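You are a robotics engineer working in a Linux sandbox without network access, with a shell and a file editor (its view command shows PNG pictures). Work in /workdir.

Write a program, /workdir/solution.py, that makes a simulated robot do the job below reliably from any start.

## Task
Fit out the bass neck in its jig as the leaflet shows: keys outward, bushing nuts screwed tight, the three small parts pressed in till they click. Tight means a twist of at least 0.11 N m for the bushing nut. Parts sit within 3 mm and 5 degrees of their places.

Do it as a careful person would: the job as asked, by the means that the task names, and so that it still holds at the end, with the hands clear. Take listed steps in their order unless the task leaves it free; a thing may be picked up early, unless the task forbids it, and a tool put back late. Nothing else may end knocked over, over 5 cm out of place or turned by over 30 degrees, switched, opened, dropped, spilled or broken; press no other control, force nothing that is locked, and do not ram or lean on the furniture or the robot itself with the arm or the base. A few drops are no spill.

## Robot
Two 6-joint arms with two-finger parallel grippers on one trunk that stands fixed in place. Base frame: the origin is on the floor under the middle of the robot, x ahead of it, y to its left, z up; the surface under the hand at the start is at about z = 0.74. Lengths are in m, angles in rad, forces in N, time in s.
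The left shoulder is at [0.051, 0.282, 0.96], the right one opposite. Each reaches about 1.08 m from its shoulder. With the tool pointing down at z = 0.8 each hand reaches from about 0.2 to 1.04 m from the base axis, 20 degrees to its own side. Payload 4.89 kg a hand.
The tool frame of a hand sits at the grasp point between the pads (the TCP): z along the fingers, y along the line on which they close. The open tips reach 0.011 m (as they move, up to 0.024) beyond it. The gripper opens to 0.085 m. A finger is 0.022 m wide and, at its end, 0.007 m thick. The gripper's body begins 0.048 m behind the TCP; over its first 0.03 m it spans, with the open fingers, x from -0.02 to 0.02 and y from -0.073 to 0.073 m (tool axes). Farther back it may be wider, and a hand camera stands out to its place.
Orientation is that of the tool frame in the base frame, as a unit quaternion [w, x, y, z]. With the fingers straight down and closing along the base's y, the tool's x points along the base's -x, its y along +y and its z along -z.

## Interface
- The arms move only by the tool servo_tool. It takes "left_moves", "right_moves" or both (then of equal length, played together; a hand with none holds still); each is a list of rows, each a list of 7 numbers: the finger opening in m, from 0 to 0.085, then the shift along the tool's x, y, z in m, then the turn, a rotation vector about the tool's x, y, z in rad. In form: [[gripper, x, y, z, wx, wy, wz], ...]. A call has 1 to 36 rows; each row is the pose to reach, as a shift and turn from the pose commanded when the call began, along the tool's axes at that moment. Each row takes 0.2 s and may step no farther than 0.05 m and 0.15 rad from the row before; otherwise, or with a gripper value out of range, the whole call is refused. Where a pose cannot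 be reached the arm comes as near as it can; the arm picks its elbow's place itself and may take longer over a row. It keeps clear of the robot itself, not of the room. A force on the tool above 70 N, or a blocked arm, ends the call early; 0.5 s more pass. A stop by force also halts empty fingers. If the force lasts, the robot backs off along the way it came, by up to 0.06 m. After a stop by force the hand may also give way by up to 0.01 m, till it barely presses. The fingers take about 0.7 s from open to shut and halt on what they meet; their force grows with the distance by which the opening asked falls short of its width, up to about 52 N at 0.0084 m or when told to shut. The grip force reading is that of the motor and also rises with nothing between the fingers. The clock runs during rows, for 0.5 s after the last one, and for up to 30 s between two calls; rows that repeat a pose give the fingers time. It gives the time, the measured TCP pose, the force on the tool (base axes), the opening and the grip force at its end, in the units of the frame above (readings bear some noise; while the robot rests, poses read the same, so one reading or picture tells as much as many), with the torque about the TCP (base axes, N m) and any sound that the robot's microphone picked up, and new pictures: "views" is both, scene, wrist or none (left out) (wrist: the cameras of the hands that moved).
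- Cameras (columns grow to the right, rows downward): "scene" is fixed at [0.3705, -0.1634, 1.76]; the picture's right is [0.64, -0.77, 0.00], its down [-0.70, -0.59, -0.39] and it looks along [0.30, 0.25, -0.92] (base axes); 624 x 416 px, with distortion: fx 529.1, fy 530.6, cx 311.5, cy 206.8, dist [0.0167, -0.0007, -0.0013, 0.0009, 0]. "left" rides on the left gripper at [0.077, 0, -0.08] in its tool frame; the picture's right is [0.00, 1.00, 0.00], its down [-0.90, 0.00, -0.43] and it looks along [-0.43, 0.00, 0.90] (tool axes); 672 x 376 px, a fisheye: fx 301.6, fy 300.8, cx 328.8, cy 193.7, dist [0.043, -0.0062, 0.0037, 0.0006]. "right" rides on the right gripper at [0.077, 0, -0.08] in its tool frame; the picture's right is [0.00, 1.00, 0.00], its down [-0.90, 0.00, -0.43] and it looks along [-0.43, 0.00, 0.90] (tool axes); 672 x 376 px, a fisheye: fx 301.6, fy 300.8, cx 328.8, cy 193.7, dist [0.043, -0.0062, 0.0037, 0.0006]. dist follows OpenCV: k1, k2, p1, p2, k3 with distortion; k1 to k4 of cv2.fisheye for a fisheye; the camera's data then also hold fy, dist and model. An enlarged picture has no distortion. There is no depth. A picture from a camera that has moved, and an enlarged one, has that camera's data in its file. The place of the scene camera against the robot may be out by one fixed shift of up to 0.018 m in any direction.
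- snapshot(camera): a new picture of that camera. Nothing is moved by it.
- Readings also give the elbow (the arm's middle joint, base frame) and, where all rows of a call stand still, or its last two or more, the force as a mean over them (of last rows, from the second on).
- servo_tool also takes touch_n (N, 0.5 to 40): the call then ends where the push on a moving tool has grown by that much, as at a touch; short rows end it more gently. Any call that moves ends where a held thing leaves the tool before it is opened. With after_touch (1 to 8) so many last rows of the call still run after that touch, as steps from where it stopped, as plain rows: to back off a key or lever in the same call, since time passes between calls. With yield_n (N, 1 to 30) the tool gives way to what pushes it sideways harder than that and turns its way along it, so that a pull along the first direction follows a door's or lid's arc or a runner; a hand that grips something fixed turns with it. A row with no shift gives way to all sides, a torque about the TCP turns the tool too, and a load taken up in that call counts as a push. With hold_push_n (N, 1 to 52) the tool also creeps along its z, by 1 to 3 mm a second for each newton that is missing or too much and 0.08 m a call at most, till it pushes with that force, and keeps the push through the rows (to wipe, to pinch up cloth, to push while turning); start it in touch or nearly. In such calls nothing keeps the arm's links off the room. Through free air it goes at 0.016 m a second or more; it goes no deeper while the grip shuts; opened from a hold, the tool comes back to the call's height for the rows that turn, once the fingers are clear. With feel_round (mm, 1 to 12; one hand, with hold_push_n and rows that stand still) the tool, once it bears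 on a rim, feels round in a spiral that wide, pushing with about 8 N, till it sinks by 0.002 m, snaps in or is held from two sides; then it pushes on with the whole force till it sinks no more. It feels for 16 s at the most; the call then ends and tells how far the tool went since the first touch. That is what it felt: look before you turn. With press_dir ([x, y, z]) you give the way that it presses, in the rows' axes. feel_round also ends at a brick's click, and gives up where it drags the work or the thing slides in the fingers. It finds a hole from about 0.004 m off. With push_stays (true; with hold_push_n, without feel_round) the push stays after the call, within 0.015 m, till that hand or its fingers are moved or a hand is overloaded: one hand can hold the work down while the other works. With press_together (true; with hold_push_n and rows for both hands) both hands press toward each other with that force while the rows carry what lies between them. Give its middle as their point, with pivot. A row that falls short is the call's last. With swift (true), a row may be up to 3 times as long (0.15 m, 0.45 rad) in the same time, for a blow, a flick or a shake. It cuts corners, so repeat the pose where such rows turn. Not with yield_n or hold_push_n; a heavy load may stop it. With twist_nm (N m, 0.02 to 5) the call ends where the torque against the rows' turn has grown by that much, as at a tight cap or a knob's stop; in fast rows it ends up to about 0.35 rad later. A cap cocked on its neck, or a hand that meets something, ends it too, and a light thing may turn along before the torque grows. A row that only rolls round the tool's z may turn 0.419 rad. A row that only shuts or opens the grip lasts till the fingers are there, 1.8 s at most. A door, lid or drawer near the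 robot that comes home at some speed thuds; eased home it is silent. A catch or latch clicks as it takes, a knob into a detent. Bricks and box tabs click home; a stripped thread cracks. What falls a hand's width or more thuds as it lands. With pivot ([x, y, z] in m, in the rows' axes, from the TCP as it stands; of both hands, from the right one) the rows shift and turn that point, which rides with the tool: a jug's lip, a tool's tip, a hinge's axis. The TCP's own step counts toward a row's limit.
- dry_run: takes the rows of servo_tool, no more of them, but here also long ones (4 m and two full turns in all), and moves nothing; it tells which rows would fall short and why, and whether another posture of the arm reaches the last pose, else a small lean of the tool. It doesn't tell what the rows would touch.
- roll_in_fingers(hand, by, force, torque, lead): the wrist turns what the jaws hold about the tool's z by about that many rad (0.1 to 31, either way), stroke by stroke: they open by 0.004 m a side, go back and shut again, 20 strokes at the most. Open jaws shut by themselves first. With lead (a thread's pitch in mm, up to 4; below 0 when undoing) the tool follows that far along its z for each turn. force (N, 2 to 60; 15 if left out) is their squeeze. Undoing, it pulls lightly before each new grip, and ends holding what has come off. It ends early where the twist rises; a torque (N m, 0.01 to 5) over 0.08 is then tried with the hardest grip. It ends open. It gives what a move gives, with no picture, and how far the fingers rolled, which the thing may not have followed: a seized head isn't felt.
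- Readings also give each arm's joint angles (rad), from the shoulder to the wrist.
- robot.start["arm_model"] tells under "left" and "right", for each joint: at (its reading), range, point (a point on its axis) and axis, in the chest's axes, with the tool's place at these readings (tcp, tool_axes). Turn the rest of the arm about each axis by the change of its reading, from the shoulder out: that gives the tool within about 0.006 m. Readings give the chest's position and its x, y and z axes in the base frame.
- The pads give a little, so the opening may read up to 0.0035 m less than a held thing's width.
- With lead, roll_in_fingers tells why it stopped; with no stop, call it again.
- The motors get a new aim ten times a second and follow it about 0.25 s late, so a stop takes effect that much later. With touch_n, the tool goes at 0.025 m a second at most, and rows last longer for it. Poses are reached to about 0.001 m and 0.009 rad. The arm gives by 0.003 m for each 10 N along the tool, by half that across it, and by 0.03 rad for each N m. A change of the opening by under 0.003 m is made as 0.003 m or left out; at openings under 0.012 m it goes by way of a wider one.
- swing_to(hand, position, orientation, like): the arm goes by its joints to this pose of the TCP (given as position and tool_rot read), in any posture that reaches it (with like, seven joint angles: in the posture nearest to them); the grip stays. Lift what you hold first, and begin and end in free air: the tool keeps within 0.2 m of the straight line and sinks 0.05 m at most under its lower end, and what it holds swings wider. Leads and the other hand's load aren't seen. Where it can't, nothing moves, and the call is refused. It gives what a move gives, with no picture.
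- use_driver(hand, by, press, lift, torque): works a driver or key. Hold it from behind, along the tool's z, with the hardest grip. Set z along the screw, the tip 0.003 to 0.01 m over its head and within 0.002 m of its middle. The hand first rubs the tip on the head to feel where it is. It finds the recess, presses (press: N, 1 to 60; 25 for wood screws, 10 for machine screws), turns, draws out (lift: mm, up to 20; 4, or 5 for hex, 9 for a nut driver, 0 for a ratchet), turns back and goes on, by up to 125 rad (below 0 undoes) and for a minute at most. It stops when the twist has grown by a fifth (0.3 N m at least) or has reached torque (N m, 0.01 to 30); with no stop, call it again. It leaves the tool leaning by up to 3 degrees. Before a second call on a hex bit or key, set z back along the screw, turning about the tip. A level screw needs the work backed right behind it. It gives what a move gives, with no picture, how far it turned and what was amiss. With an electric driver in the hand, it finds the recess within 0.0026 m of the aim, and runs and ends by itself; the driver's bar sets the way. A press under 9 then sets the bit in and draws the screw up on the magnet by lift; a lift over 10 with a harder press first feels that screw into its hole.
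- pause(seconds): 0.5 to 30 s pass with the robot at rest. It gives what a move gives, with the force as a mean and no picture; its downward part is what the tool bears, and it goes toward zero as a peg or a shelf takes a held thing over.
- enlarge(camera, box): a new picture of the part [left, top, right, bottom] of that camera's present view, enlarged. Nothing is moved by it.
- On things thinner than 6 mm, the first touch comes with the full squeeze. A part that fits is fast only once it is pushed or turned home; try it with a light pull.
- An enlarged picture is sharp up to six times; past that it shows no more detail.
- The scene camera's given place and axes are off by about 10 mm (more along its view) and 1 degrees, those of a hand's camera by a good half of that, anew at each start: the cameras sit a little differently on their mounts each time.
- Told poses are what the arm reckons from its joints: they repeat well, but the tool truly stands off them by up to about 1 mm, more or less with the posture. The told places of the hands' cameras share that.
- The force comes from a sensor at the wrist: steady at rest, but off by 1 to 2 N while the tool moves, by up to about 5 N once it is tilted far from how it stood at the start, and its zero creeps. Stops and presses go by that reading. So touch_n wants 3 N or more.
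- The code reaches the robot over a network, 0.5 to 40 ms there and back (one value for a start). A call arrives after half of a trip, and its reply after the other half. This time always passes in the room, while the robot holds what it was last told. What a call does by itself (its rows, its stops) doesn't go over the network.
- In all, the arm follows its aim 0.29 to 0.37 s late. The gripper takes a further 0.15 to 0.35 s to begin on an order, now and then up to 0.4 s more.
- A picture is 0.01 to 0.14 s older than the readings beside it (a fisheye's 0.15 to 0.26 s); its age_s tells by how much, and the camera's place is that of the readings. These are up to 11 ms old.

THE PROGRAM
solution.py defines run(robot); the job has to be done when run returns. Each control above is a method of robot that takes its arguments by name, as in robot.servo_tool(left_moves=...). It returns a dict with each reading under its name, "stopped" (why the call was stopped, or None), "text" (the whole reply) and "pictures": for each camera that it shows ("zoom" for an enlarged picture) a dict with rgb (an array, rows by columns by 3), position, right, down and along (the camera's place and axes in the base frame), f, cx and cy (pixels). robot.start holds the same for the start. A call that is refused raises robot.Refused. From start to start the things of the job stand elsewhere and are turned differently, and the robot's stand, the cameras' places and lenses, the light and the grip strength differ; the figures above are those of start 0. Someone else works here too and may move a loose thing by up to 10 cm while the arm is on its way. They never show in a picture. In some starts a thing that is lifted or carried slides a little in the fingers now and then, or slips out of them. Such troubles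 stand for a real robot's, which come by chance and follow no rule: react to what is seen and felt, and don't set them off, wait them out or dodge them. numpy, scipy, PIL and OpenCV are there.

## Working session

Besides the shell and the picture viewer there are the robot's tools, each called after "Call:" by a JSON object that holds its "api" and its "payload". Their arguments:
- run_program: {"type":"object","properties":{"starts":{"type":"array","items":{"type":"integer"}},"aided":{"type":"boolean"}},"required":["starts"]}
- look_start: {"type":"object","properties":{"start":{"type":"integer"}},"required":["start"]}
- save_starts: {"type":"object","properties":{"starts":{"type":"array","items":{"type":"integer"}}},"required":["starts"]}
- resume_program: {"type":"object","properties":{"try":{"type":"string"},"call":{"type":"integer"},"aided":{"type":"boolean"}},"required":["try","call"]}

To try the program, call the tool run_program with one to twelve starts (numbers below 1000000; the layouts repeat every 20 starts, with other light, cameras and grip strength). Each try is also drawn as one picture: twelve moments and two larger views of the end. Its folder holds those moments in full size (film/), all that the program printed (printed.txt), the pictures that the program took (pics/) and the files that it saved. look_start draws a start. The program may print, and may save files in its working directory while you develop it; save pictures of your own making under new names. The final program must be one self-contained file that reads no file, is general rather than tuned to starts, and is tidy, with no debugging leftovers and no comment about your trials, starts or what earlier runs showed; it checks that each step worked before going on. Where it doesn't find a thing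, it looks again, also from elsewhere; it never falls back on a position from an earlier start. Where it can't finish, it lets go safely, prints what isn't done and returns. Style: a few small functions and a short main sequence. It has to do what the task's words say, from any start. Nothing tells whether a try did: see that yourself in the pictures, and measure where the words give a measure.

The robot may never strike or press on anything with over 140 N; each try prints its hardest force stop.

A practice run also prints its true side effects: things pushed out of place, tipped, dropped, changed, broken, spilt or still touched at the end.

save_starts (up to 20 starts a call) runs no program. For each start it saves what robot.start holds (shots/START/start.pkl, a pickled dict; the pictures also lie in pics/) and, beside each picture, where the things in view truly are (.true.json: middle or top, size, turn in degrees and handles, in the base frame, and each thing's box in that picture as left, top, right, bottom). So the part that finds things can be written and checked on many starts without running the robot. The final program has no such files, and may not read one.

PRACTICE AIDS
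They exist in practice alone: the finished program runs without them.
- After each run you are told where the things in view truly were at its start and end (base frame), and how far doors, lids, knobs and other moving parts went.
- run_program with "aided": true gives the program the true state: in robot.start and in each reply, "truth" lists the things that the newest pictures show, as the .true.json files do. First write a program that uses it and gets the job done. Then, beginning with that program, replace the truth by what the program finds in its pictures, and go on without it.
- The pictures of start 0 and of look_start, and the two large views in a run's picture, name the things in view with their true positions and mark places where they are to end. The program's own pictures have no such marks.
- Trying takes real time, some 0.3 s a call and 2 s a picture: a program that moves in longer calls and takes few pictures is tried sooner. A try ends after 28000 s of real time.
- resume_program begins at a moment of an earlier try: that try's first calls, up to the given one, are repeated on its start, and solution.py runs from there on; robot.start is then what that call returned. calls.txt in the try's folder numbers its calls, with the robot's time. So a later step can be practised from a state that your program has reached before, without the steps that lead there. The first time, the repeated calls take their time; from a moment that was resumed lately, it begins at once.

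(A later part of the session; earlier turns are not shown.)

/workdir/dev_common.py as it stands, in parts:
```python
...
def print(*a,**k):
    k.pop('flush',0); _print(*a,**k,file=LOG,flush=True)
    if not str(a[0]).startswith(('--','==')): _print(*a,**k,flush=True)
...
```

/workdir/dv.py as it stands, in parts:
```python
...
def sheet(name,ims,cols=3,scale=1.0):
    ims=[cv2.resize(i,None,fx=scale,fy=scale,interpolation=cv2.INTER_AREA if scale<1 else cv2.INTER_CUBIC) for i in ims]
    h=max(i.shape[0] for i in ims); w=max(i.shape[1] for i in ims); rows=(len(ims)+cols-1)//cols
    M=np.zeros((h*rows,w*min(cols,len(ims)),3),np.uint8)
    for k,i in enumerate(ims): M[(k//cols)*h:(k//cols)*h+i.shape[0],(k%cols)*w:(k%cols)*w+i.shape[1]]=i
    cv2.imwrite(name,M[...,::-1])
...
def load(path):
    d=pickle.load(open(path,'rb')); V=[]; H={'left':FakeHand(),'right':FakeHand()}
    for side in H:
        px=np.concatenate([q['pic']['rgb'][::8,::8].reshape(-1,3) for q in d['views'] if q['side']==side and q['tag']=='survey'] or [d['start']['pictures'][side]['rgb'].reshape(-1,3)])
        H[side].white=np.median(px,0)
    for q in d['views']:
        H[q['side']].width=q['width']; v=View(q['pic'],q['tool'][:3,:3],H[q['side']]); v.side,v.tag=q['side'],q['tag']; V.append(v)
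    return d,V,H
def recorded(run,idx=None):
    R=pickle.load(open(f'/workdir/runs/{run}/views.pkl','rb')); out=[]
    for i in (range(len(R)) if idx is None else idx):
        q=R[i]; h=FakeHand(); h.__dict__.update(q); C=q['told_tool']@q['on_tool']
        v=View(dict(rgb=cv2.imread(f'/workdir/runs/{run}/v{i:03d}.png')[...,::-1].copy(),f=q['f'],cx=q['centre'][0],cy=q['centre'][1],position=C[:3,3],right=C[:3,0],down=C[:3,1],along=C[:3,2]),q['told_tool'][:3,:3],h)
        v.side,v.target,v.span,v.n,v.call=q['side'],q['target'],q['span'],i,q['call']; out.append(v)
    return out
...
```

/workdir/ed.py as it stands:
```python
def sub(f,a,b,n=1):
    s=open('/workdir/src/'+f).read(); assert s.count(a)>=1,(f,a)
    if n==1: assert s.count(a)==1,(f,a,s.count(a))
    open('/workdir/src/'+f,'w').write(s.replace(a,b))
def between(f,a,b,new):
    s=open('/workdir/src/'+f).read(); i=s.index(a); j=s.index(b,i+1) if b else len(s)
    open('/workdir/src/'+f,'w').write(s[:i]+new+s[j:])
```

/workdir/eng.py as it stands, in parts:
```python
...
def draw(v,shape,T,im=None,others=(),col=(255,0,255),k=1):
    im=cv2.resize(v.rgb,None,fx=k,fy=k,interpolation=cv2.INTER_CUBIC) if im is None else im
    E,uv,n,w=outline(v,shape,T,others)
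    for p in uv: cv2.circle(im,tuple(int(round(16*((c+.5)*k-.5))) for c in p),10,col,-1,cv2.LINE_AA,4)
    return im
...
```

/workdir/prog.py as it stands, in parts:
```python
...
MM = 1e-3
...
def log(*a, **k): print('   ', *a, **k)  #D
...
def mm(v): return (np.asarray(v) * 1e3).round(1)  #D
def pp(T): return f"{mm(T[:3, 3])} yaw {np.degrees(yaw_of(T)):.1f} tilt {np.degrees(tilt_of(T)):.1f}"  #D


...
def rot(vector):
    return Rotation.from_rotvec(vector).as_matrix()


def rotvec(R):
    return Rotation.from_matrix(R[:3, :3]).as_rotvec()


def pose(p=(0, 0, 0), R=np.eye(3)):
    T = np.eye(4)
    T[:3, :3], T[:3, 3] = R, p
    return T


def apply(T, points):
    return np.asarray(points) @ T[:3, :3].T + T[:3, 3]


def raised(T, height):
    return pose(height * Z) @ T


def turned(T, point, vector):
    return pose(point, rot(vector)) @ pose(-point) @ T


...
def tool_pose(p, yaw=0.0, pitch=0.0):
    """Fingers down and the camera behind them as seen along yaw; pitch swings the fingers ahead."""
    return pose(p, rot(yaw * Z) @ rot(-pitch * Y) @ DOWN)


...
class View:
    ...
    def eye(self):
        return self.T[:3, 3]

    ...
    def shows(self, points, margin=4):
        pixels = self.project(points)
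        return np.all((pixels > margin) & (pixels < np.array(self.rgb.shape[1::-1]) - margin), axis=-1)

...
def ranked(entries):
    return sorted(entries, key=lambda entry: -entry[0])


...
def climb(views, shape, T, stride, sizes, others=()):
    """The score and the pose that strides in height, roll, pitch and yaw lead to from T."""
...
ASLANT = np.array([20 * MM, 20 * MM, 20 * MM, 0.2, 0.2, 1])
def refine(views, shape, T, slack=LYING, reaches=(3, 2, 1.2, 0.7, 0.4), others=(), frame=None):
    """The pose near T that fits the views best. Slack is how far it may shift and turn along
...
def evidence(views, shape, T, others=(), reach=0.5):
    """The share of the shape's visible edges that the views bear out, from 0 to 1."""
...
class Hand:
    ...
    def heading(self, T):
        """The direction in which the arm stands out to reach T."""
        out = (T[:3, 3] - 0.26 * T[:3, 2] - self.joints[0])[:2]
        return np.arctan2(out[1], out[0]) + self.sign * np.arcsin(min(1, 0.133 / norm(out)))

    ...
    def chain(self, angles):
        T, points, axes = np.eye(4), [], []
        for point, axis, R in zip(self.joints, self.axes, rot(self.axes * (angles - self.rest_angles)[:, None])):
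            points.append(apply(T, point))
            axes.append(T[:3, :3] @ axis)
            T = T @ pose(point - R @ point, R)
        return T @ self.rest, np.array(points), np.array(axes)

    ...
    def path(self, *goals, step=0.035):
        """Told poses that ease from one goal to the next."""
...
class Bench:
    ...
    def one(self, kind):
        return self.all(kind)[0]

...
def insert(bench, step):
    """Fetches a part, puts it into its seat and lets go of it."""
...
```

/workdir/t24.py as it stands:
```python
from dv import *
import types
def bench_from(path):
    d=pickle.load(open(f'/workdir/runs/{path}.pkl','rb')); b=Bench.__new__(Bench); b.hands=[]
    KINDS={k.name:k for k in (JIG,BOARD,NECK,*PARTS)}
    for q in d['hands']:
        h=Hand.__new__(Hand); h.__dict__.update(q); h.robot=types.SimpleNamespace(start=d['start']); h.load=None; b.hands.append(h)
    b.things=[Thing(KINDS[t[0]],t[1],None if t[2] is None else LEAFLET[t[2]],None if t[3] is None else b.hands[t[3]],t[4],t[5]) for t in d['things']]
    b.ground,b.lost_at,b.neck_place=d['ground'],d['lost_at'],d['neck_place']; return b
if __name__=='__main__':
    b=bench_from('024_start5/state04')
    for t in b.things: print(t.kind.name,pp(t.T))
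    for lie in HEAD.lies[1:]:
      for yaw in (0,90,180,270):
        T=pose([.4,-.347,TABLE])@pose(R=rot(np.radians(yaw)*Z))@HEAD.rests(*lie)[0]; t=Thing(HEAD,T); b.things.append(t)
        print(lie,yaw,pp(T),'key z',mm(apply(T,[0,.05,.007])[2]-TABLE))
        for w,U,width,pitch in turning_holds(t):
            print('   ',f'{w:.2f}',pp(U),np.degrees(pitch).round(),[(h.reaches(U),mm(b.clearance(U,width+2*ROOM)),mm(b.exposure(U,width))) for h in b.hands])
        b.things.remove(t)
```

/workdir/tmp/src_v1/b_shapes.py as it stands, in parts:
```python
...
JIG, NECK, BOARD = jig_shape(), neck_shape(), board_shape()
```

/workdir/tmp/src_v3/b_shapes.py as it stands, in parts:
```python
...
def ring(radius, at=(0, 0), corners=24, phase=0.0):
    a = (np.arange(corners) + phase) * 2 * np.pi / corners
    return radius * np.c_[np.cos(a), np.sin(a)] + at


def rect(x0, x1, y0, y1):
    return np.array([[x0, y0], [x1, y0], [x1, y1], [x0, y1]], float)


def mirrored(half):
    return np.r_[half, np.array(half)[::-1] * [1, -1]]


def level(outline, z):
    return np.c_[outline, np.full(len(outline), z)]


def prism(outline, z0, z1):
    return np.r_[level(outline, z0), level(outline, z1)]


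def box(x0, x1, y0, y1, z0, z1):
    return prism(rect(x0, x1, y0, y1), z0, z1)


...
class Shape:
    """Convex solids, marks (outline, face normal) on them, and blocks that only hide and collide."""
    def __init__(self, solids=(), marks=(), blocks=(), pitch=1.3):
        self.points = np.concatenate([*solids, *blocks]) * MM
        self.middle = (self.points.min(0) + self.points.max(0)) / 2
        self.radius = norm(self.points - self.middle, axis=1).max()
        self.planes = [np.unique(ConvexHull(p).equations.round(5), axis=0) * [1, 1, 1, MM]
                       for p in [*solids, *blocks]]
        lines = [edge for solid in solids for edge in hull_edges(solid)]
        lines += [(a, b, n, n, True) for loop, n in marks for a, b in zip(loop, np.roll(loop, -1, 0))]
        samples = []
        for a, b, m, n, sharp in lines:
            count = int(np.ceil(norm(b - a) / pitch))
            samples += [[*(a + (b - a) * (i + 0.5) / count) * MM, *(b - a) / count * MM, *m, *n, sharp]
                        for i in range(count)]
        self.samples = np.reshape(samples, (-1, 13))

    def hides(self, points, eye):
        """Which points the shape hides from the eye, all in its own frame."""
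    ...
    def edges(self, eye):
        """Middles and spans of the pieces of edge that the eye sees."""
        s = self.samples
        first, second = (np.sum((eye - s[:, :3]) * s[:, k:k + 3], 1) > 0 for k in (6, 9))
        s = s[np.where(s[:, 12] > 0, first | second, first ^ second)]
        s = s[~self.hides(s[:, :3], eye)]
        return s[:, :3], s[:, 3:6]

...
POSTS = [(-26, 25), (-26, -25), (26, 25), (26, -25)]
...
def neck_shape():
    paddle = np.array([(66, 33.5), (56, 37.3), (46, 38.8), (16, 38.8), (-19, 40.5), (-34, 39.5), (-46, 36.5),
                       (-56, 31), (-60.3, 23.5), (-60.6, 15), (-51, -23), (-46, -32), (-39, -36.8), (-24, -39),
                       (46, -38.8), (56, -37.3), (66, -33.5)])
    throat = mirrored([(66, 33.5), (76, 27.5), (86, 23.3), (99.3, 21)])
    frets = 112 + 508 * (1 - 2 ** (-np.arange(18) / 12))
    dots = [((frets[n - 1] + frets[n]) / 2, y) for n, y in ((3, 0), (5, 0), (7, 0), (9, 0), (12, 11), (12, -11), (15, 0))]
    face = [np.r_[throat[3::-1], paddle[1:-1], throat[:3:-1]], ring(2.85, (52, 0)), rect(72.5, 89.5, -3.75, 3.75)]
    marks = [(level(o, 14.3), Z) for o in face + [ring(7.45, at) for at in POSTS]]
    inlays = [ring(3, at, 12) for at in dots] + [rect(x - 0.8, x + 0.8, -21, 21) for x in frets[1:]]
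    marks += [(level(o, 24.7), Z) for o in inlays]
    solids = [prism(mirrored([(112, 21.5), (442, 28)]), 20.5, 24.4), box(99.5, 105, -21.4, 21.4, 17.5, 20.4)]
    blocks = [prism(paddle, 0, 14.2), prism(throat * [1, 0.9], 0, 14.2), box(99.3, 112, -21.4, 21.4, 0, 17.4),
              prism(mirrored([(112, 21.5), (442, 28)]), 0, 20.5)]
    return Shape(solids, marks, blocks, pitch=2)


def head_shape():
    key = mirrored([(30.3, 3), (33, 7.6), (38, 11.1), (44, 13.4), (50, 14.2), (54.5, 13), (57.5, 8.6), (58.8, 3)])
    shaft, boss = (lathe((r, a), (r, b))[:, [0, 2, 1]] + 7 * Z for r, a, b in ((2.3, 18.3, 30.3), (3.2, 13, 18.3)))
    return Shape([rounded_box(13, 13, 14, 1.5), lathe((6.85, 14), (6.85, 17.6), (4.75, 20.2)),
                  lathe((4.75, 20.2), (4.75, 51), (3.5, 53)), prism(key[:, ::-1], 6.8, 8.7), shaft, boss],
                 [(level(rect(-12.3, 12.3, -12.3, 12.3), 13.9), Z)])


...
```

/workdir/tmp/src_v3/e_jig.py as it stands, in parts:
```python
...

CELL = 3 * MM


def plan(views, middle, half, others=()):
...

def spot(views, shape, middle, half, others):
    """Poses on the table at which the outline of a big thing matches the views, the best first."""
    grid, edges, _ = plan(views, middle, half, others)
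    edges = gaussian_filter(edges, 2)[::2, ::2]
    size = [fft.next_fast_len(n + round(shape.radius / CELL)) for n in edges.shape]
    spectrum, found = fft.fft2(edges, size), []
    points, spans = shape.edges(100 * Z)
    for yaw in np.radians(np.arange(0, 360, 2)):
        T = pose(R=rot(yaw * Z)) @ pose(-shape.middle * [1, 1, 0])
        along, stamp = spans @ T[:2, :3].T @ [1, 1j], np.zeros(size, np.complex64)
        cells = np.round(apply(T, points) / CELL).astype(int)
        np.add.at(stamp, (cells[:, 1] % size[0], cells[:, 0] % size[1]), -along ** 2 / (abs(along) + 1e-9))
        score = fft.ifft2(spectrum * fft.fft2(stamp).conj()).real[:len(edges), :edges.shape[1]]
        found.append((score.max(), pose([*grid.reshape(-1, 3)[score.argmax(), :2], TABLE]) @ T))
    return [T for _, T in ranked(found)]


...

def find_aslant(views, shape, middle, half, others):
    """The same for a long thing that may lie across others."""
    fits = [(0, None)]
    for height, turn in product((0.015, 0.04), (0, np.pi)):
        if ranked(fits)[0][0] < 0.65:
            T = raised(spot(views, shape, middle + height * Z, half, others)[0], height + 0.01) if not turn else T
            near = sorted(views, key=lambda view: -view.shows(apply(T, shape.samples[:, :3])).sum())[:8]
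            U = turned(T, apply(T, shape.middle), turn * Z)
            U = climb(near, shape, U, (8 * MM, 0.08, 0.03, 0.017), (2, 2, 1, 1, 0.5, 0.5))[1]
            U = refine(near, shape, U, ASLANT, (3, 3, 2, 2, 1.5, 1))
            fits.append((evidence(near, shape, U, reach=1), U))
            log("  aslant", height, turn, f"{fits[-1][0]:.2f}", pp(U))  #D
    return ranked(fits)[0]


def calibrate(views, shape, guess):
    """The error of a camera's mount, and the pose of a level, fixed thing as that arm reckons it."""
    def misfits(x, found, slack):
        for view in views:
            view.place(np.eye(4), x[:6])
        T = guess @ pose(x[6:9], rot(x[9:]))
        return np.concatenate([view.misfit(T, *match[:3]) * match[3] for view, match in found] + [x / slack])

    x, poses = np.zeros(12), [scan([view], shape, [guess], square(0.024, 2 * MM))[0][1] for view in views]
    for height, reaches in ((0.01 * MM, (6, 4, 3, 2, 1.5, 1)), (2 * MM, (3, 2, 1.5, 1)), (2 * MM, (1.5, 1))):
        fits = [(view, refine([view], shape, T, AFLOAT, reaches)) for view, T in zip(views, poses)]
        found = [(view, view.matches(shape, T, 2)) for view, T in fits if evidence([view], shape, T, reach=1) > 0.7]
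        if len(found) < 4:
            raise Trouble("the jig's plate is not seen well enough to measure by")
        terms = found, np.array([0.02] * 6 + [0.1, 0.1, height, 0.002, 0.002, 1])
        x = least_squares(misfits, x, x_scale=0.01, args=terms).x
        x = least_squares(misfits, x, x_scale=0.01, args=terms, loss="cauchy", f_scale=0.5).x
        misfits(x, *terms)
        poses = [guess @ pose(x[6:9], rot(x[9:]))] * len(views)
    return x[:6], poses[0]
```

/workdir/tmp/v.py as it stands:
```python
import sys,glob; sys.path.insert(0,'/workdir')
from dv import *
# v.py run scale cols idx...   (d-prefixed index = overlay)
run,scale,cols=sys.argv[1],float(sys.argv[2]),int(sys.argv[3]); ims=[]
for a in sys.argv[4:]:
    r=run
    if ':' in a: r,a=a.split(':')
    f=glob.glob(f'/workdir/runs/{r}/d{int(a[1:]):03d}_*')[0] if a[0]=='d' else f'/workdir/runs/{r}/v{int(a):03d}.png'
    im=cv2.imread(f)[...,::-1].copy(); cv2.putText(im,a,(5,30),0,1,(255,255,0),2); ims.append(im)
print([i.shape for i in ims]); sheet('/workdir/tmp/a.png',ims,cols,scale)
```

```bash
cd /workdir && for f in runs/02[234]_start*/log.txt; do echo "$f"; sed -n '/step 9/,/step 10/p' $f | grep -E "sight|  in |heard snap|push|inspect|rim" | head -14 | cut -c1-150; done 2>/dev/null | head -120; python3 tmp/v.py 024_start19 0.9 2 d309 d311
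```

```text
runs/023_start11/log.txt
runs/023_start12/log.txt
runs/023_start14/log.txt
runs/023_start16/log.txt
    sight 154 [0.64 0.51 0.53 0.52] [-0.7  0.1 -0. ] [ -5.7 -15.9 -25.7]    base [ 1.  -0.7  0. ] 0.73
    rim [-0.2 -0.  -0.1] [0.2 0.1 1. ]
    sight 155 [0.68 0.68 0.67 0.55] [ 0.2  0.4 -0. ] [-2.3 -1.7  2.4]    base [ 1.  -0.7  0. ] 0.76
    in [ 0.7 -0.1  6.5] [ 0.5 -0.5  1.3]
    sight 156 [0.68 0.68 0.68 0.67] [-0.  -0.2  0. ] [-0.4  0.9 -1.6]    base [ 1.1 -0.7  0. ] 0.77
    in [-0.  -0.1  6.5] [ 0.3 -0.1  1.1]
    sight 157 [0.65 0.65 0.52 0.57] [-0.6  0.  -0. ] [-1.6 -6.3  1.6]    base [ 1.1 -0.7  0. ] 0.72
    in [0.8 0.7 0.5] [0.1 2.8 7.6]
    inspect 158 [ 0.3 -0.6  1.6] yaw -0.0 tilt 0.4 0.92
      [ None | heard snap ]
    push 20 [ 0.5 -0.1  0.2] [-4.8  2.3 19.2]
    inspect 159 [ 0.1 -0.5  0.8] yaw -0.1 tilt 0.6 0.91
runs/023_start18/log.txt
    sight 154 [0.49 0.51 0.48 0.5 ] [ 0.2 -0.  -0. ] [-25.2 -14.3   9.8]    base [0.5 0.2 0. ] 0.73
    rim [0.9 0.2 0.1] [1.1 2.  0.2]
    sight 155 [0.48 0.47 0.45 0.4 ] [-0.3 -0.1 -0. ] [ -3.2 -10.2   5.4]    base [ 0.5 -0.   0. ] 0.72
    in [ 0.5 -0.2  0.4] [1.5 2.5 8. ]
    inspect 156 [ 0.2 -0.4  2. ] yaw 0.6 tilt 0.3 0.69
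      [ None | heard snap ]
    push 20 [ 0.   0.6 -0.4] [-1.9  3.  19.1]
    inspect 157 [ 0.1 -0.4  0.4] yaw 1.1 tilt 0.5 0.71
runs/023_start19/log.txt
runs/023_start2/log.txt
    sight 150 [0.7  0.71 0.71 0.6 ] [-0.6 -0.3 -0. ] [-7.7 -9.3 24.8]    base [ 0.2 -0.1  0. ] 0.78
    rim [-0.1 -0.1  0.6] [-0.4  0.5  1.4]
    sight 151 [0.65 0.66 0.65 0.57] [ 0.2 -0.2  0. ] [-3.8  0.2 -0.4]    base [ 0.1 -0.2  0. ] 0.79
    in [ 0.3 -0.   2.4] [-4.5 -2.3 19.8]
    sight 152 [0.68 0.68 0.62 0.69] [-0.1  0.3 -0. ] [-1.  -3.  -2.6]    base [0.3 0.1 0. ] 0.74
    in [ 0.2 -0.1  2.1] [-2.4 -1.1 19.4]
    sight 153 [0.67 0.67 0.65 0.66] [-0.3 -0.1 -0. ] [  1.4 -13.   -1.5]    base [0.1 0.1 0. ] 0.76
    in [ 0.2 -0.4  2.2] [-4.2 -3.  20. ]
    sight 154 [0.68 0.68 0.69 0.6 ] [-0.3  0.  -0. ] [-3.8 -3.7  0.2]    base [0. 0. 0.] 0.77
    in [ 0.1 -0.3  2. ] [-4.1 -5.1 20. ]
    sight 155 [0.71 0.71 0.71 0.65] [ 0.1 -0.1 -0. ] [ 2.6 -7.8 -0.3]    base [-0.1  0.   0. ] 0.74
    in [-0.2 -0.2  1.7] [-5.7 -3.3 22. ]
    sight 156 [0.65 0.63 0.65 0.68] [-0.3 -0.1 -0. ] [  3.5 -18.8   0.5]    base [-0.  0.  0.] 0.77
    in [-0.5  0.3 -0.3] [-2.5 -0.1 20.3]
runs/023_start3/log.txt
runs/023_start4/log.txt
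    sight 160 [0.7  0.7  0.7  0.56] [-0.3 -0.1 -0. ] [  0.6 -15.5  13.3]    base [ 1.2 -0.5  0. ] 0.72
    rim [-0.2 -0.4  0.8] [-1.6 -0.3  1.6]
    sight 161 [0.71 0.71 0.71 0.59] [-0.9 -0.1 -0. ] [  1.2 -14.3   1.8]    base [ 1.1 -0.6  0. ] 0.74
    in [ 0.5 -0.2  0.7] [-2.   0.7  7.7]
    inspect 162 [ 0.3 -0.5  2. ] yaw 0.2 tilt 0.3 0.93
      [ None | heard snap ]
    push 20 [-0.2  0.1  0.5] [-5.7  0.9 21.1]
    inspect 163 [ 0.4 -0.4  0.7] yaw 0.3 tilt 0.4 0.93
runs/023_start5/log.txt
runs/024_start11/log.txt
    sight 229 [0.72 0.72 0.72 0.61] [0.1 0.1 0. ] [ 0.1 -6.9  3. ]    base [ 0.5 -0.3  0. ] 0.80
    rim [ 0.2 -0.4 -0.1] [ 0.7 -0.1  1.7]
    sight 230 [0.74 0.74 0.74 0.62] [-0.6  0.1  0. ] [ -1.4  -2.5 -13.9]    base [ 0.9 -0.4  0. ] 0.75
    in [0.1 0.2 0.3] [-0.4 -0.8  8. ]
    inspect 231 [-0.   0.5  1.2] yaw -0.5 tilt 0.4 0.91
      [ None | heard snap ]
    push 20 [ 0.1  0.  -0. ] [-3.5 -2.2 19.9]
    inspect 232 [-0.3  0.5  0.3] yaw -0.3 tilt 0.4 0.92
runs/024_start12/log.txt
    sight 175 [0.48 0.63 0.63 0.56] [ 2. -0.  0.] [-4.8 22.5  9.2]    base [ 0.4 -0.7  0. ] 0.68
    rim [0.2 0.  3. ] [0.4 1.  0.7]
    sight 176 [0.52 0.63 0.55 0.62] [-3.1 -0.2  0.1] [ -5.1 -42.1   9.6]    base [ 0.5 -0.7  0. ] 0.64
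    in [ 0.3 -0.1  1.7] [-2.8  1.3  8.2]
    sight 177 [0.64 0.64 0.59 0.57] [ 0.4 -0.  -0. ] [-0.9 -3.2 -0.4]    base [ 0.4 -0.4  0. ] 0.65
    in [ 0.  -0.1  1.9] [ 0.5 -0.4  7.4]
    sight 178 [0.64 0.64 0.6  0.43] [-0.5 -0.  -0. ] [ 2.2 -0.4 -1.2]    base [ 0.7 -0.5  0. ] 0.67
      [ None | heard snap ]
    in [ 0.1 -1.   1. ] [ 0.7 -1.1  8.1]
    inspect 179 [ 0.1 -0.6  0.5] yaw 0.7 tilt 0.3 0.90
runs/024_start14/log.txt
runs/024_start19/log.txt
    sight 308 [0.72 0.72 0.72 0.72] [-0.   0.2 -0. ] [  2.3   4.7 -19.4]    base [ 1.  -0.6  0. ] 0.75
    rim [-0.2 -0.4  0.5] [-0.3 -1.1 -0.1]
    sight 309 [0.68 0.68 0.68 0.66] [-0.1  0.4  0. ] [-2.6 -5.1  0.9]    base [ 1.  -0.6  0. ] 0.72
    in [-0.4 -0.5  6.4] [-0.2 -0.9  0.5]
    sight 310 [0.7  0.7  0.69 0.69] [-0.1 -0.2 -0. ] [-2.8  1.  -6.8]    base [ 1.2 -0.7  0. ] 0.69
    in [-0.   0.1  6.4] [-0.5 -0.9 -0.4]
    sight 311 [0.7  0.7  0.7  0.69] [-0.4  0.1  0. ] [ 1.1 -2.4 -0.8]    base [ 1.3 -0.5  0. ] 0.66
    in [0.4 0.1 2.4] [-0.3  1.3  8.8]
    sight 312 [0.72 0.72 0.72 0.59] [ 0.  -0.2 -0. ] [-0.8 -1.5 -2.2]    base [-0.5 -0.3 -0. ] 0.45
    in [0.6 0.1 6.5] [-1.  -1.   0.2]
    sight 313 [0.71 0.71 0.7  0.7 ] [ 0.1  0.2 -0. ] [-2.9 -3.3  1.7]    base [ 1.1 -0.5  0. ] 0.68
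    in [0.2 0.2 6.4] [-1.  -1.  -0.2]
    sight 314 [0.72 0.72 0.72 0.59] [ 0.1 -0.1 -0. ] [-0.4  1.9  2.5]    base [ 1.2 -0.6  0. ] 0.71
    in [-0.2 -0.1  2.3] [-3.3  0.2  8.6]
runs/024_start3/log.txt
    sight 232 [0.75 0.61 0.64 0.65] [ 0.1 -0.3 -0. ] [ 4.9  2.3 21. ]    base [0.8 0.3 0. ] 0.74
    rim [-0.5  0.   1.1] [-0.5  1.   1.4]
    sight 233 [0.59 0.69 0.68 0.57] [-1.2 -0.2 -0. ] [  1.9 -15.3   0.4]    base [ 1.1 -0.   0. ] 0.68
    in [ 0.6 -0.1  0.5] [-1.6  0.7  7.8]
    inspect 234 [-0.1 -0.4  1.9] yaw 1.0 tilt 0.5 0.86
      [ None | heard snap ]
    push 20 [-0.4  0.2  0.3] [-5.7 -2.1 20.9]
    inspect 235 [-0.1 -0.5  0.5] yaw 1.1 tilt 0.2 0.86
runs/024_start5/log.txt
[(672, 672, 3), (672, 672, 3)]
```

View /workdir/tmp/a.png

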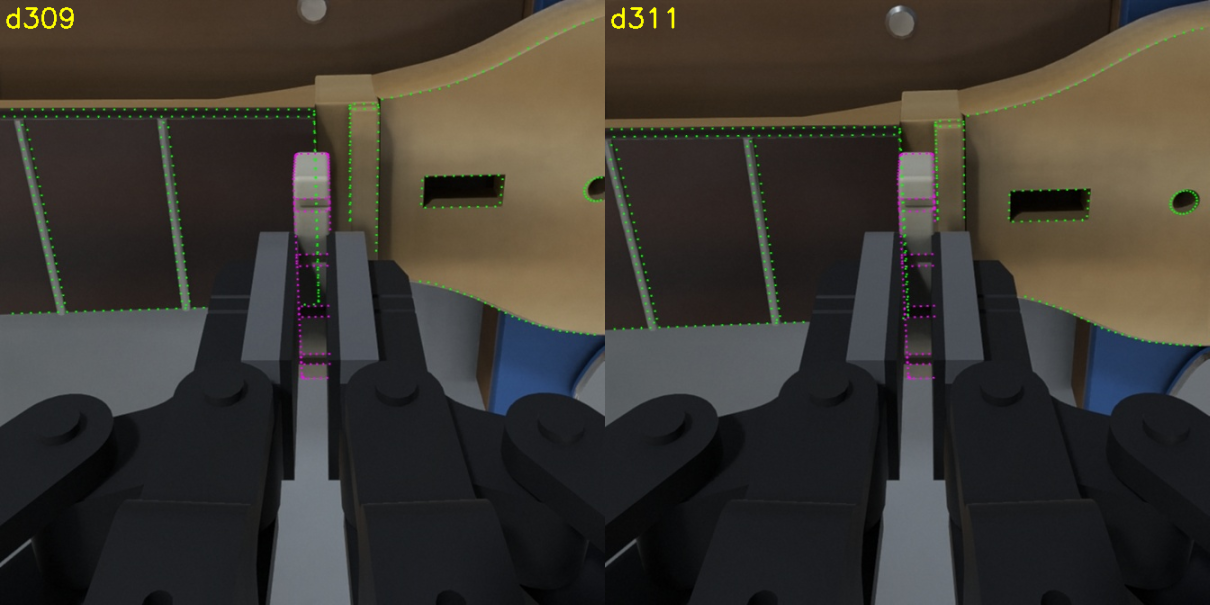

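```bash
cd /workdir && cat tmp/t23a.txt; python3 - <<'EOF'
from t24 import *
b=bench_from('024_start5/state04'); h=b.hands[1]
import prog
for p in ([.33,-.28,.77],[.30,-.28,.77],[.265,-.53,.88],[.33,-.28,.88],[.33,-.1,.77]):
    T=tool_pose(p); heading=h.heading(T); q=np.array([-h.sign*heading,.4,1.6,2,1.57,0])
    for _ in range(30):
        F,points,axes=h.chain(q); e=np.r_[T[:3,3]-F[:3,3],rotvec(T@inv(F))]; J=np.c_[np.cross(axes,F[:3,3]-points),axes].T; st=J.T@np.linalg.solve(J@J.T+1e-4*np.eye(6),e); q+=st/max(1,2*abs(st).max())
    print(p,q.round(2),points.round(2).tolist())
print(b.hands[0].robot.start['arm_model']['left'])
EOF
```

```text
[0.33, -0.28, 0.77] [0.02 0.11 2.7  2.81 1.57 0.02] [[0.06, -0.42, 0.96], [0.06, -0.28, 0.96], [0.1, -0.41, 1.38], [0.23, -0.41, 1.01], [0.23, -0.28, 1.01], [0.33, -0.28, 0.91]]
[0.3, -0.28, 0.77] [0.02 0.05 2.77 2.82 1.57 0.02] [[0.06, -0.42, 0.96], [0.06, -0.28, 0.96], [0.08, -0.41, 1.38], [0.2, -0.41, 1.01], [0.2, -0.28, 1.01], [0.3, -0.28, 0.91]]
[0.265, -0.53, 0.88] [-1.11 -0.66  2.69  2.03  1.57 -1.11] [[0.06, -0.42, 0.96], [0.18, -0.36, 0.96], [-0.05, -0.18, 1.3], [0.11, -0.5, 1.12], [0.22, -0.44, 1.12], [0.27, -0.53, 1.02]]
[0.33, -0.28, 0.88] [ 0.02 -0.33  2.56  2.23  1.57  0.02] [[0.06, -0.42, 0.96], [0.06, -0.28, 0.96], [-0.08, -0.42, 1.36], [0.23, -0.41, 1.12], [0.23, -0.28, 1.12], [0.33, -0.28, 1.02]]
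[0.33, -0.1, 0.77] [0.54 0.3  2.39 2.69 1.57 0.54] [[0.06, -0.42, 0.96], [-0.01, -0.3, 0.96], [0.16, -0.35, 1.37], [0.31, -0.26, 1.01], [0.24, -0.15, 1.01], [0.33, -0.1, 0.91]]
{'at': [0.21415, 0.10175, 0.0, 1.82422, 1.92597, 1.5708, 0.21363], 'range': [[-2.96706, 2.96706], [-1.65806, 1.95477], [0.0, 0.0], [0.03491, 2.86234], [-1.15192, 4.76475], [-2.96706, 2.96706], [-3.05433, 3.05433]], 'point': [[0.06, 0.42, 0.0], [0.0307, 0.2852, 0.0], [0.0307, 0.2852, 0.0], [0.1007, 0.404, 0.4228], [0.4598, 0.3258, 0.2865], [0.4328, 0.2017, 0.2865], [0.5305, 0.1805, 0.1865]], 'axis': [[0.0, 0.0, -1.0], [0.2126, 0.9771, 0.0], [0.0, 0.0, 0.0], [0.2126, 0.9771, 0.0], [-0.2126, -0.9771, 0.0], [0.9771, -0.2126, 0.0], [0.0, 0.0, 1.0]], 'slides': [False, False, False, False, False, False, False], 'tcp': [0.5305, 0.1805, 0.0444], 'tool_axes': [[-1.0, 0.0006, 0.0], [0.0006, 1.0, 0.0], [0.0, 0.0, -1.0]]}
```

```bash
cd /workdir && python3 - <<'EOF'
import pickle,numpy as np
R=pickle.load(open('runs/024_start14/views.pkl','rb'))
for t in R[140]['truth'] or []: print(t)
for i in range(120,148):
    print(i,[ (t['centre'],t['yaw'],t['tilt'],t['foot_top_z']) for t in R[i]['truth'] or [] if t['name']=='bass neck'],(R[i]['target']*1e3).round())
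EOF
python3 tmp/v.py 024_start14 0.45 4 125 126 129 130 133 134 137 138
```

```text
{'name': 'bass neck', 'centre': [0.576, -0.232, 0.764], 'size': [0.504, 0.081, 0.025], 'yaw': -129.0, 'tilt': 177, 'foot_top_z': [0.74, 0.788]}
{'name': 'machine head', 'centre': [0.71, 0.028, 0.785], 'size': [0.03, 0.072, 0.053], 'yaw': -90.0, 'tilt': 0, 'foot_top_z': [0.758, 0.811]}
{'name': 'machine head', 'centre': [0.614, 0.028, 0.785], 'size': [0.03, 0.072, 0.053], 'yaw': 90.0, 'tilt': 0, 'foot_top_z': [0.758, 0.811]}
{'name': 'machine head', 'centre': [0.709, -0.023, 0.785], 'size': [0.03, 0.072, 0.053], 'yaw': -90.0, 'tilt': 0, 'foot_top_z': [0.758, 0.811]}
{'name': 'machine head', 'centre': [0.614, -0.024, 0.785], 'size': [0.03, 0.072, 0.053], 'yaw': 90.0, 'tilt': 0, 'foot_top_z': [0.758, 0.811]}
{'name': 'bushing nut', 'centre': [0.771, 0.031, 0.748], 'size': [0.022, 0.022, 0.016], 'yaw': 18.0, 'tilt': 0, 'foot_top_z': [0.74, 0.755]}
{'name': 'bushing nut', 'centre': [0.521, 0.108, 0.75], 'size': [0.022, 0.022, 0.016], 'yaw': 134.0, 'tilt': 111, 'foot_top_z': [0.737, 0.763]}
{'name': 'bushing nut', 'centre': [0.524, -0.197, 0.748], 'size': [0.022, 0.022, 0.016], 'yaw': 30.0, 'tilt': 0, 'foot_top_z': [0.74, 0.755]}
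{'name': 'bushing nut', 'centre': [0.506, -0.082, 0.748], 'size': [0.022, 0.022, 0.016], 'yaw': -144.0, 'tilt': 0, 'foot_top_z': [0.74, 0.755]}
{'name': 'string nut', 'centre': [0.697, 0.183, 0.755], 'size': [0.006, 0.043, 0.011], 'yaw': 105.0, 'tilt': 90, 'foot_top_z': [0.752, 0.758]}
{'name': 'truss rod cover', 'centre': [0.869, 0.029, 0.744], 'size': [0.034, 0.022, 0.008], 'yaw': 135.0, 'tilt': 0, 'foot_top_z': [0.74, 0.748]}
{'name': 'string retainer', 'centre': [0.45, -0.123, 0.749], 'size': [0.016, 0.016, 0.019], 'yaw': -156.0, 'tilt': 0, 'foot_top_z': [0.74, 0.759]}
{'name': 'parts board', 'centre': [0.634, 0.137, 0.749], 'size': [0.104, 0.184, 0.019], 'yaw': -91.0, 'tilt': 0, 'foot_top_z': [0.74, 0.759]}
{'name': 'clothes brush', 'centre': [0.415, -0.825, 0.818], 'size': [0.112, 0.038, 0.032], 'yaw': -82.0, 'tilt': 0, 'foot_top_z': [0.802, 0.834]}
{'name': 'folded orange t-shirt', 'centre': [0.457, -0.827, 0.792], 'size': [0.189, 0.229, 0.021], 'yaw': -90.0, 'tilt': 0, 'foot_top_z': [0.782, 0.802]}
{'name': 'sticker roll', 'centre': [0.505, -0.84, 0.814], 'size': [0.051, 0.051, 0.024], 'yaw': -90.0, 'tilt': 0, 'foot_top_z': [0.802, 0.826]}
120 [([0.576, -0.232, 0.764], -129.0, 177, [0.74, 0.788])] [ 431. -536.  750.]
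121 [([0.576, -0.232, 0.764], -129.0, 177, [0.74, 0.788])] [ 565. -536.  750.]
122 [([0.576, -0.232, 0.764], -129.0, 177, [0.74, 0.788])] [ 698. -536.  750.]
123 [([0.576, -0.232, 0.764], -129.0, 177, [0.74, 0.788])] [ 831. -536.  750.]
124 [([0.576, -0.232, 0.764], -129.0, 177, [0.74, 0.788])] [ 831. -403.  750.]
125 [([0.576, -0.232, 0.764], -129.0, 177, [0.74, 0.788])] [ 698. -403.  750.]
126 [([0.576, -0.232, 0.764], -129.0, 177, [0.74, 0.788])] [ 565. -403.  750.]
127 [([0.576, -0.232, 0.764], -129.0, 177, [0.74, 0.788])] [ 431. -403.  750.]
128 [([0.576, -0.232, 0.764], -129.0, 177, [0.74, 0.788])] [ 431. -269.  750.]
129 [([0.576, -0.232, 0.764], -129.0, 177, [0.74, 0.788])] [ 565. -269.  750.]
130 [([0.576, -0.232, 0.764], -129.0, 177, [0.74, 0.788])] [ 698. -269.  750.]
131 [([0.576, -0.232, 0.764], -129.0, 177, [0.74, 0.788])] [ 831. -269.  750.]
132 [([0.576, -0.232, 0.764], -129.0, 177, [0.74, 0.788])] [ 831. -136.  750.]
133 [([0.576, -0.232, 0.764], -129.0, 177, [0.74, 0.788])] [ 698. -136.  750.]
134 [([0.576, -0.232, 0.764], -129.0, 177, [0.74, 0.788])] [ 565. -136.  750.]
135 [([0.576, -0.232, 0.764], -129.0, 177, [0.74, 0.788])] [ 431. -136.  750.]
136 [([0.576, -0.232, 0.764], -129.0, 177, [0.74, 0.788])] [431.  -3. 750.]
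137 [([0.576, -0.232, 0.764], -129.0, 177, [0.74, 0.788])] [565.  -3. 750.]
138 [([0.576, -0.232, 0.764], -129.0, 177, [0.74, 0.788])] [698.  -3. 750.]
139 [([0.576, -0.232, 0.764], -129.0, 177, [0.74, 0.788])] [831.  -3. 750.]
140 [([0.576, -0.232, 0.764], -129.0, 177, [0.74, 0.788])] [831. 131. 750.]
141 [([0.576, -0.232, 0.764], -129.0, 177, [0.74, 0.788])] [698. 131. 750.]
142 [([0.576, -0.232, 0.764], -129.0, 177, [0.74, 0.788])] [565. 131. 750.]
143 [([0.576, -0.232, 0.764], -129.0, 177, [0.74, 0.788])] [431. 131. 750.]
144 [([0.576, -0.232, 0.764], -129.0, 177, [0.74, 0.788])] [431. 264. 750.]
145 [([0.576, -0.232, 0.764], -129.0, 177, [0.74, 0.788])] [565. 264. 750.]
146 [([0.576, -0.232, 0.764], -129.0, 177, [0.74, 0.788])] [698. 264. 750.]
147 [([0.576, -0.232, 0.764], -129.0, 177, [0.74, 0.788])] [831. 264. 750.]
[(672, 672, 3), (672, 672, 3), (672, 672, 3), (672, 672, 3), (672, 672, 3), (672, 672, 3), (672, 672, 3), (672, 672, 3)]
```

View /workdir/tmp/a.png

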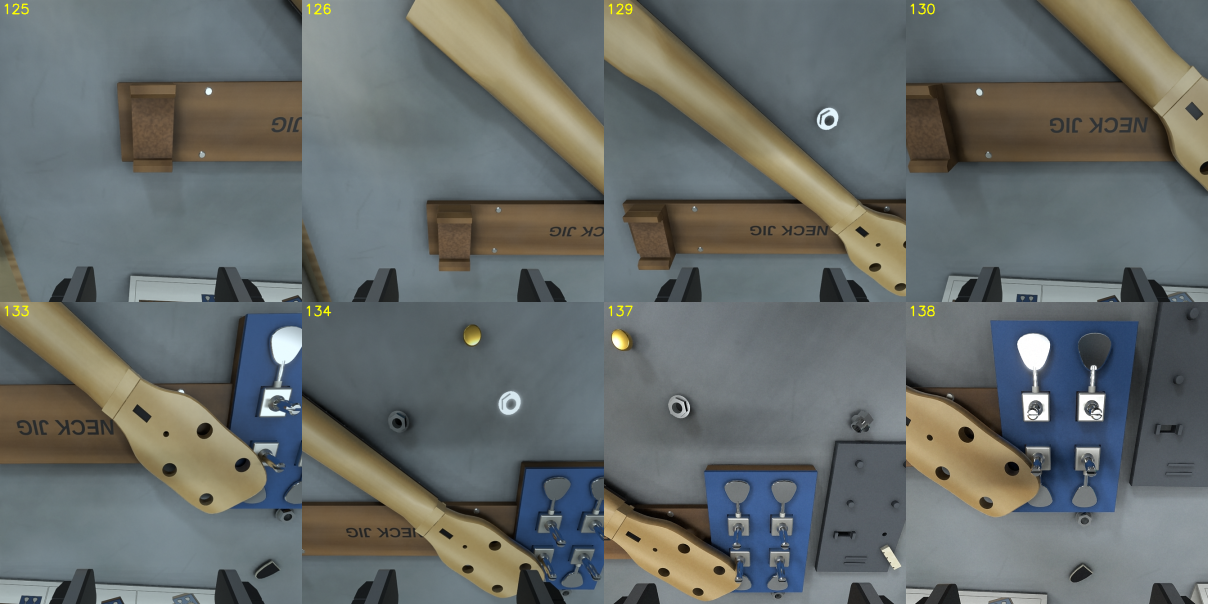

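```bash
cd /workdir && cat > tmp/e1.py <<'EOF'
import sys; sys.path.insert(0,'/workdir')
from ed import *
# ---- neck: its back
between('b_shapes.py','    frets = 112','def head_shape','''    shaft = mirrored([(112, 21.5), (442, 28)])
    frets = 112 + 508 * (1 - 2 ** (-np.arange(18) / 12))
    dots = [((frets[n - 1] + frets[n]) / 2, y)
            for n, y in ((3, 0), (5, 0), (7, 0), (9, 0), (12, 11), (12, -11), (15, 0))]
    face = [np.r_[throat[3::-1], paddle[1:-1], throat[:3:-1]], ring(2.85, (52, 0)), rect(72.5, 89.5, -3.75, 3.75)]
    face += [ring(7.45, at) for at in POSTS]
    inlays = [ring(3, at, 12) for at in dots] + [rect(x - 0.8, x + 0.8, -21, 21) for x in frets[1:]]
    marks = [(level(o, 14.3), Z) for o in face] + [(level(o, 24.7), Z) for o in inlays]
    marks += [(level(o, -0.1), -Z) for o in face] + [(level(shaft * [1, 1.03], 15), -Z)]
    solids = [prism(shaft, 20.5, 24.4), box(99.5, 105, -21.4, 21.4, 17.5, 20.4)]
    back = np.r_[prism(shaft, 15, 20.5), level(shaft * [1, 0.85], 6), level(shaft * [1, 0.45], 0)]
    blocks = [prism(paddle, 0, 14.2), prism(throat * [1, 0.9], 0, 14.2), box(99.3, 112, -21.4, 21.4, 0, 17.4),
              back, box(380, 442, -26, 26, 0, 20.5)]
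    return Shape(solids, marks, blocks, pitch=2)


''')
sub('b_shapes.py','''        self.samples = np.reshape(samples, (-1, 13))
''','''        self.samples = np.reshape(samples, (-1, 13))
        self.cloud = np.r_[self.points, self.samples[:, :3]]
''')
sub('e_jig.py','''def spot(views, shape, middle, half, others):
    """Poses on the table at which the outline of a big thing matches the views, the best first."""''','''def spot(views, shape, middle, half, others, side=np.eye(4)):
    """Poses on the table at which the outline of a big thing, lying on one side, matches the views; the best first."""''')
sub('e_jig.py','shape.edges(100 * Z)','shape.edges(100 * side[2, :3])')
sub('e_jig.py','T = pose(R=rot(yaw * Z)) @ pose(-shape.middle * [1, 1, 0])','T = pose(R=rot(yaw * Z)) @ side @ pose(-shape.middle * [1, 1, 0])')
between('e_jig.py','def find_aslant','def calibrate','''def find_aslant(views, shape, middle, half, others):
    """The same for a long thing that may lie across others, and on its face."""
    fits = [(0, None)]
    for height, side in product((0.015, 0.04), (np.eye(4), UPTURNED)):
        T = raised(spot(views, shape, middle + height * Z, half, others, side)[0], height + 0.01)
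        near = sorted(views, key=lambda view: -view.shows(apply(T, shape.cloud)).sum())[:8]
        for U in (T, turned(T, apply(T, shape.middle), np.pi * Z)):
            U = climb(near, shape, U, (8 * MM, 0.08, 0.03, 0.017), (2, 2, 1, 1, 0.5, 0.5))[1]
            U = refine(near, shape, U, ASLANT, (3, 3, 2, 2, 1.5, 1))
            fits = ranked([*fits, (evidence(near, shape, U, reach=1), U)])
            log("  aslant", height, f"{evidence(near, shape, U, reach=1):.2f}", pp(U))  #D
            if fits[0][0] > 0.65:
                return fits[0]
    return fits[0]


''')
sub('e_jig.py','CELL = 3 * MM\n','CELL = 3 * MM\nUPTURNED = pose(25 * MM * Z, rot(np.pi * X))\n')
EOF
python3 tmp/e1.py && python3 build.py && cat > t25.py <<'EOF'
from t24 import *
b=bench_from('024_start14/state06'); 
for first in (120,162,190):
    V=recorded('024_start14',range(first,first+28)); middle=b.one(JIG).T[:3,3]+[-.03,-.14,.015]; o=b.solids(middle,within=1); sh=NECK.shape
    t0=time.time(); e,F=find_aslant(V,sh,middle,(.36,.56),o); print(mm(apply(F,sh.middle)),f'{time.time()-t0:.0f}s')
    if first==120: sheet('tmp/a.png',[draw(V[i-120],[(sh,F)]) for i in (126,129,133,134)],2,.8)
EOF
OMP_NUM_THREADS=1 python3 t25.py; cat tmp/t23a.txt
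```

```text
      aslant 0.015 0.23 [ 660.8 -286.9  738.6] yaw -91.3 tilt 6.9
      aslant 0.015 0.20 [ 662.6 -627.1  704.3] yaw 91.3 tilt 17.5
      aslant 0.015 0.73 [694.8 -83.  784.4] yaw 120.0 tilt 176.4
[ 574.9  -230.12  762.43] 112s
      aslant 0.015 0.24 [690.5 -43.7 737. ] yaw 91.5 tilt 6.1
      aslant 0.015 0.25 [698.8 347.7 741. ] yaw -90.3 tilt 12.7
      aslant 0.015 0.75 [694.1 -83.3 785.6] yaw 99.4 tilt 176.7
[ 574.1  -230.38  763.54] 117s
      aslant 0.015 0.22 [ 645.7 -259.7  758. ] yaw -90.9 tilt 7.0
      aslant 0.015 0.19 [ 684.  -678.1  727.5] yaw 91.0 tilt 8.2
      aslant 0.015 0.68 [694.2 -82.8 785.1] yaw 110.8 tilt 176.1
[ 574.76 -230.12  761.78] 113s
```

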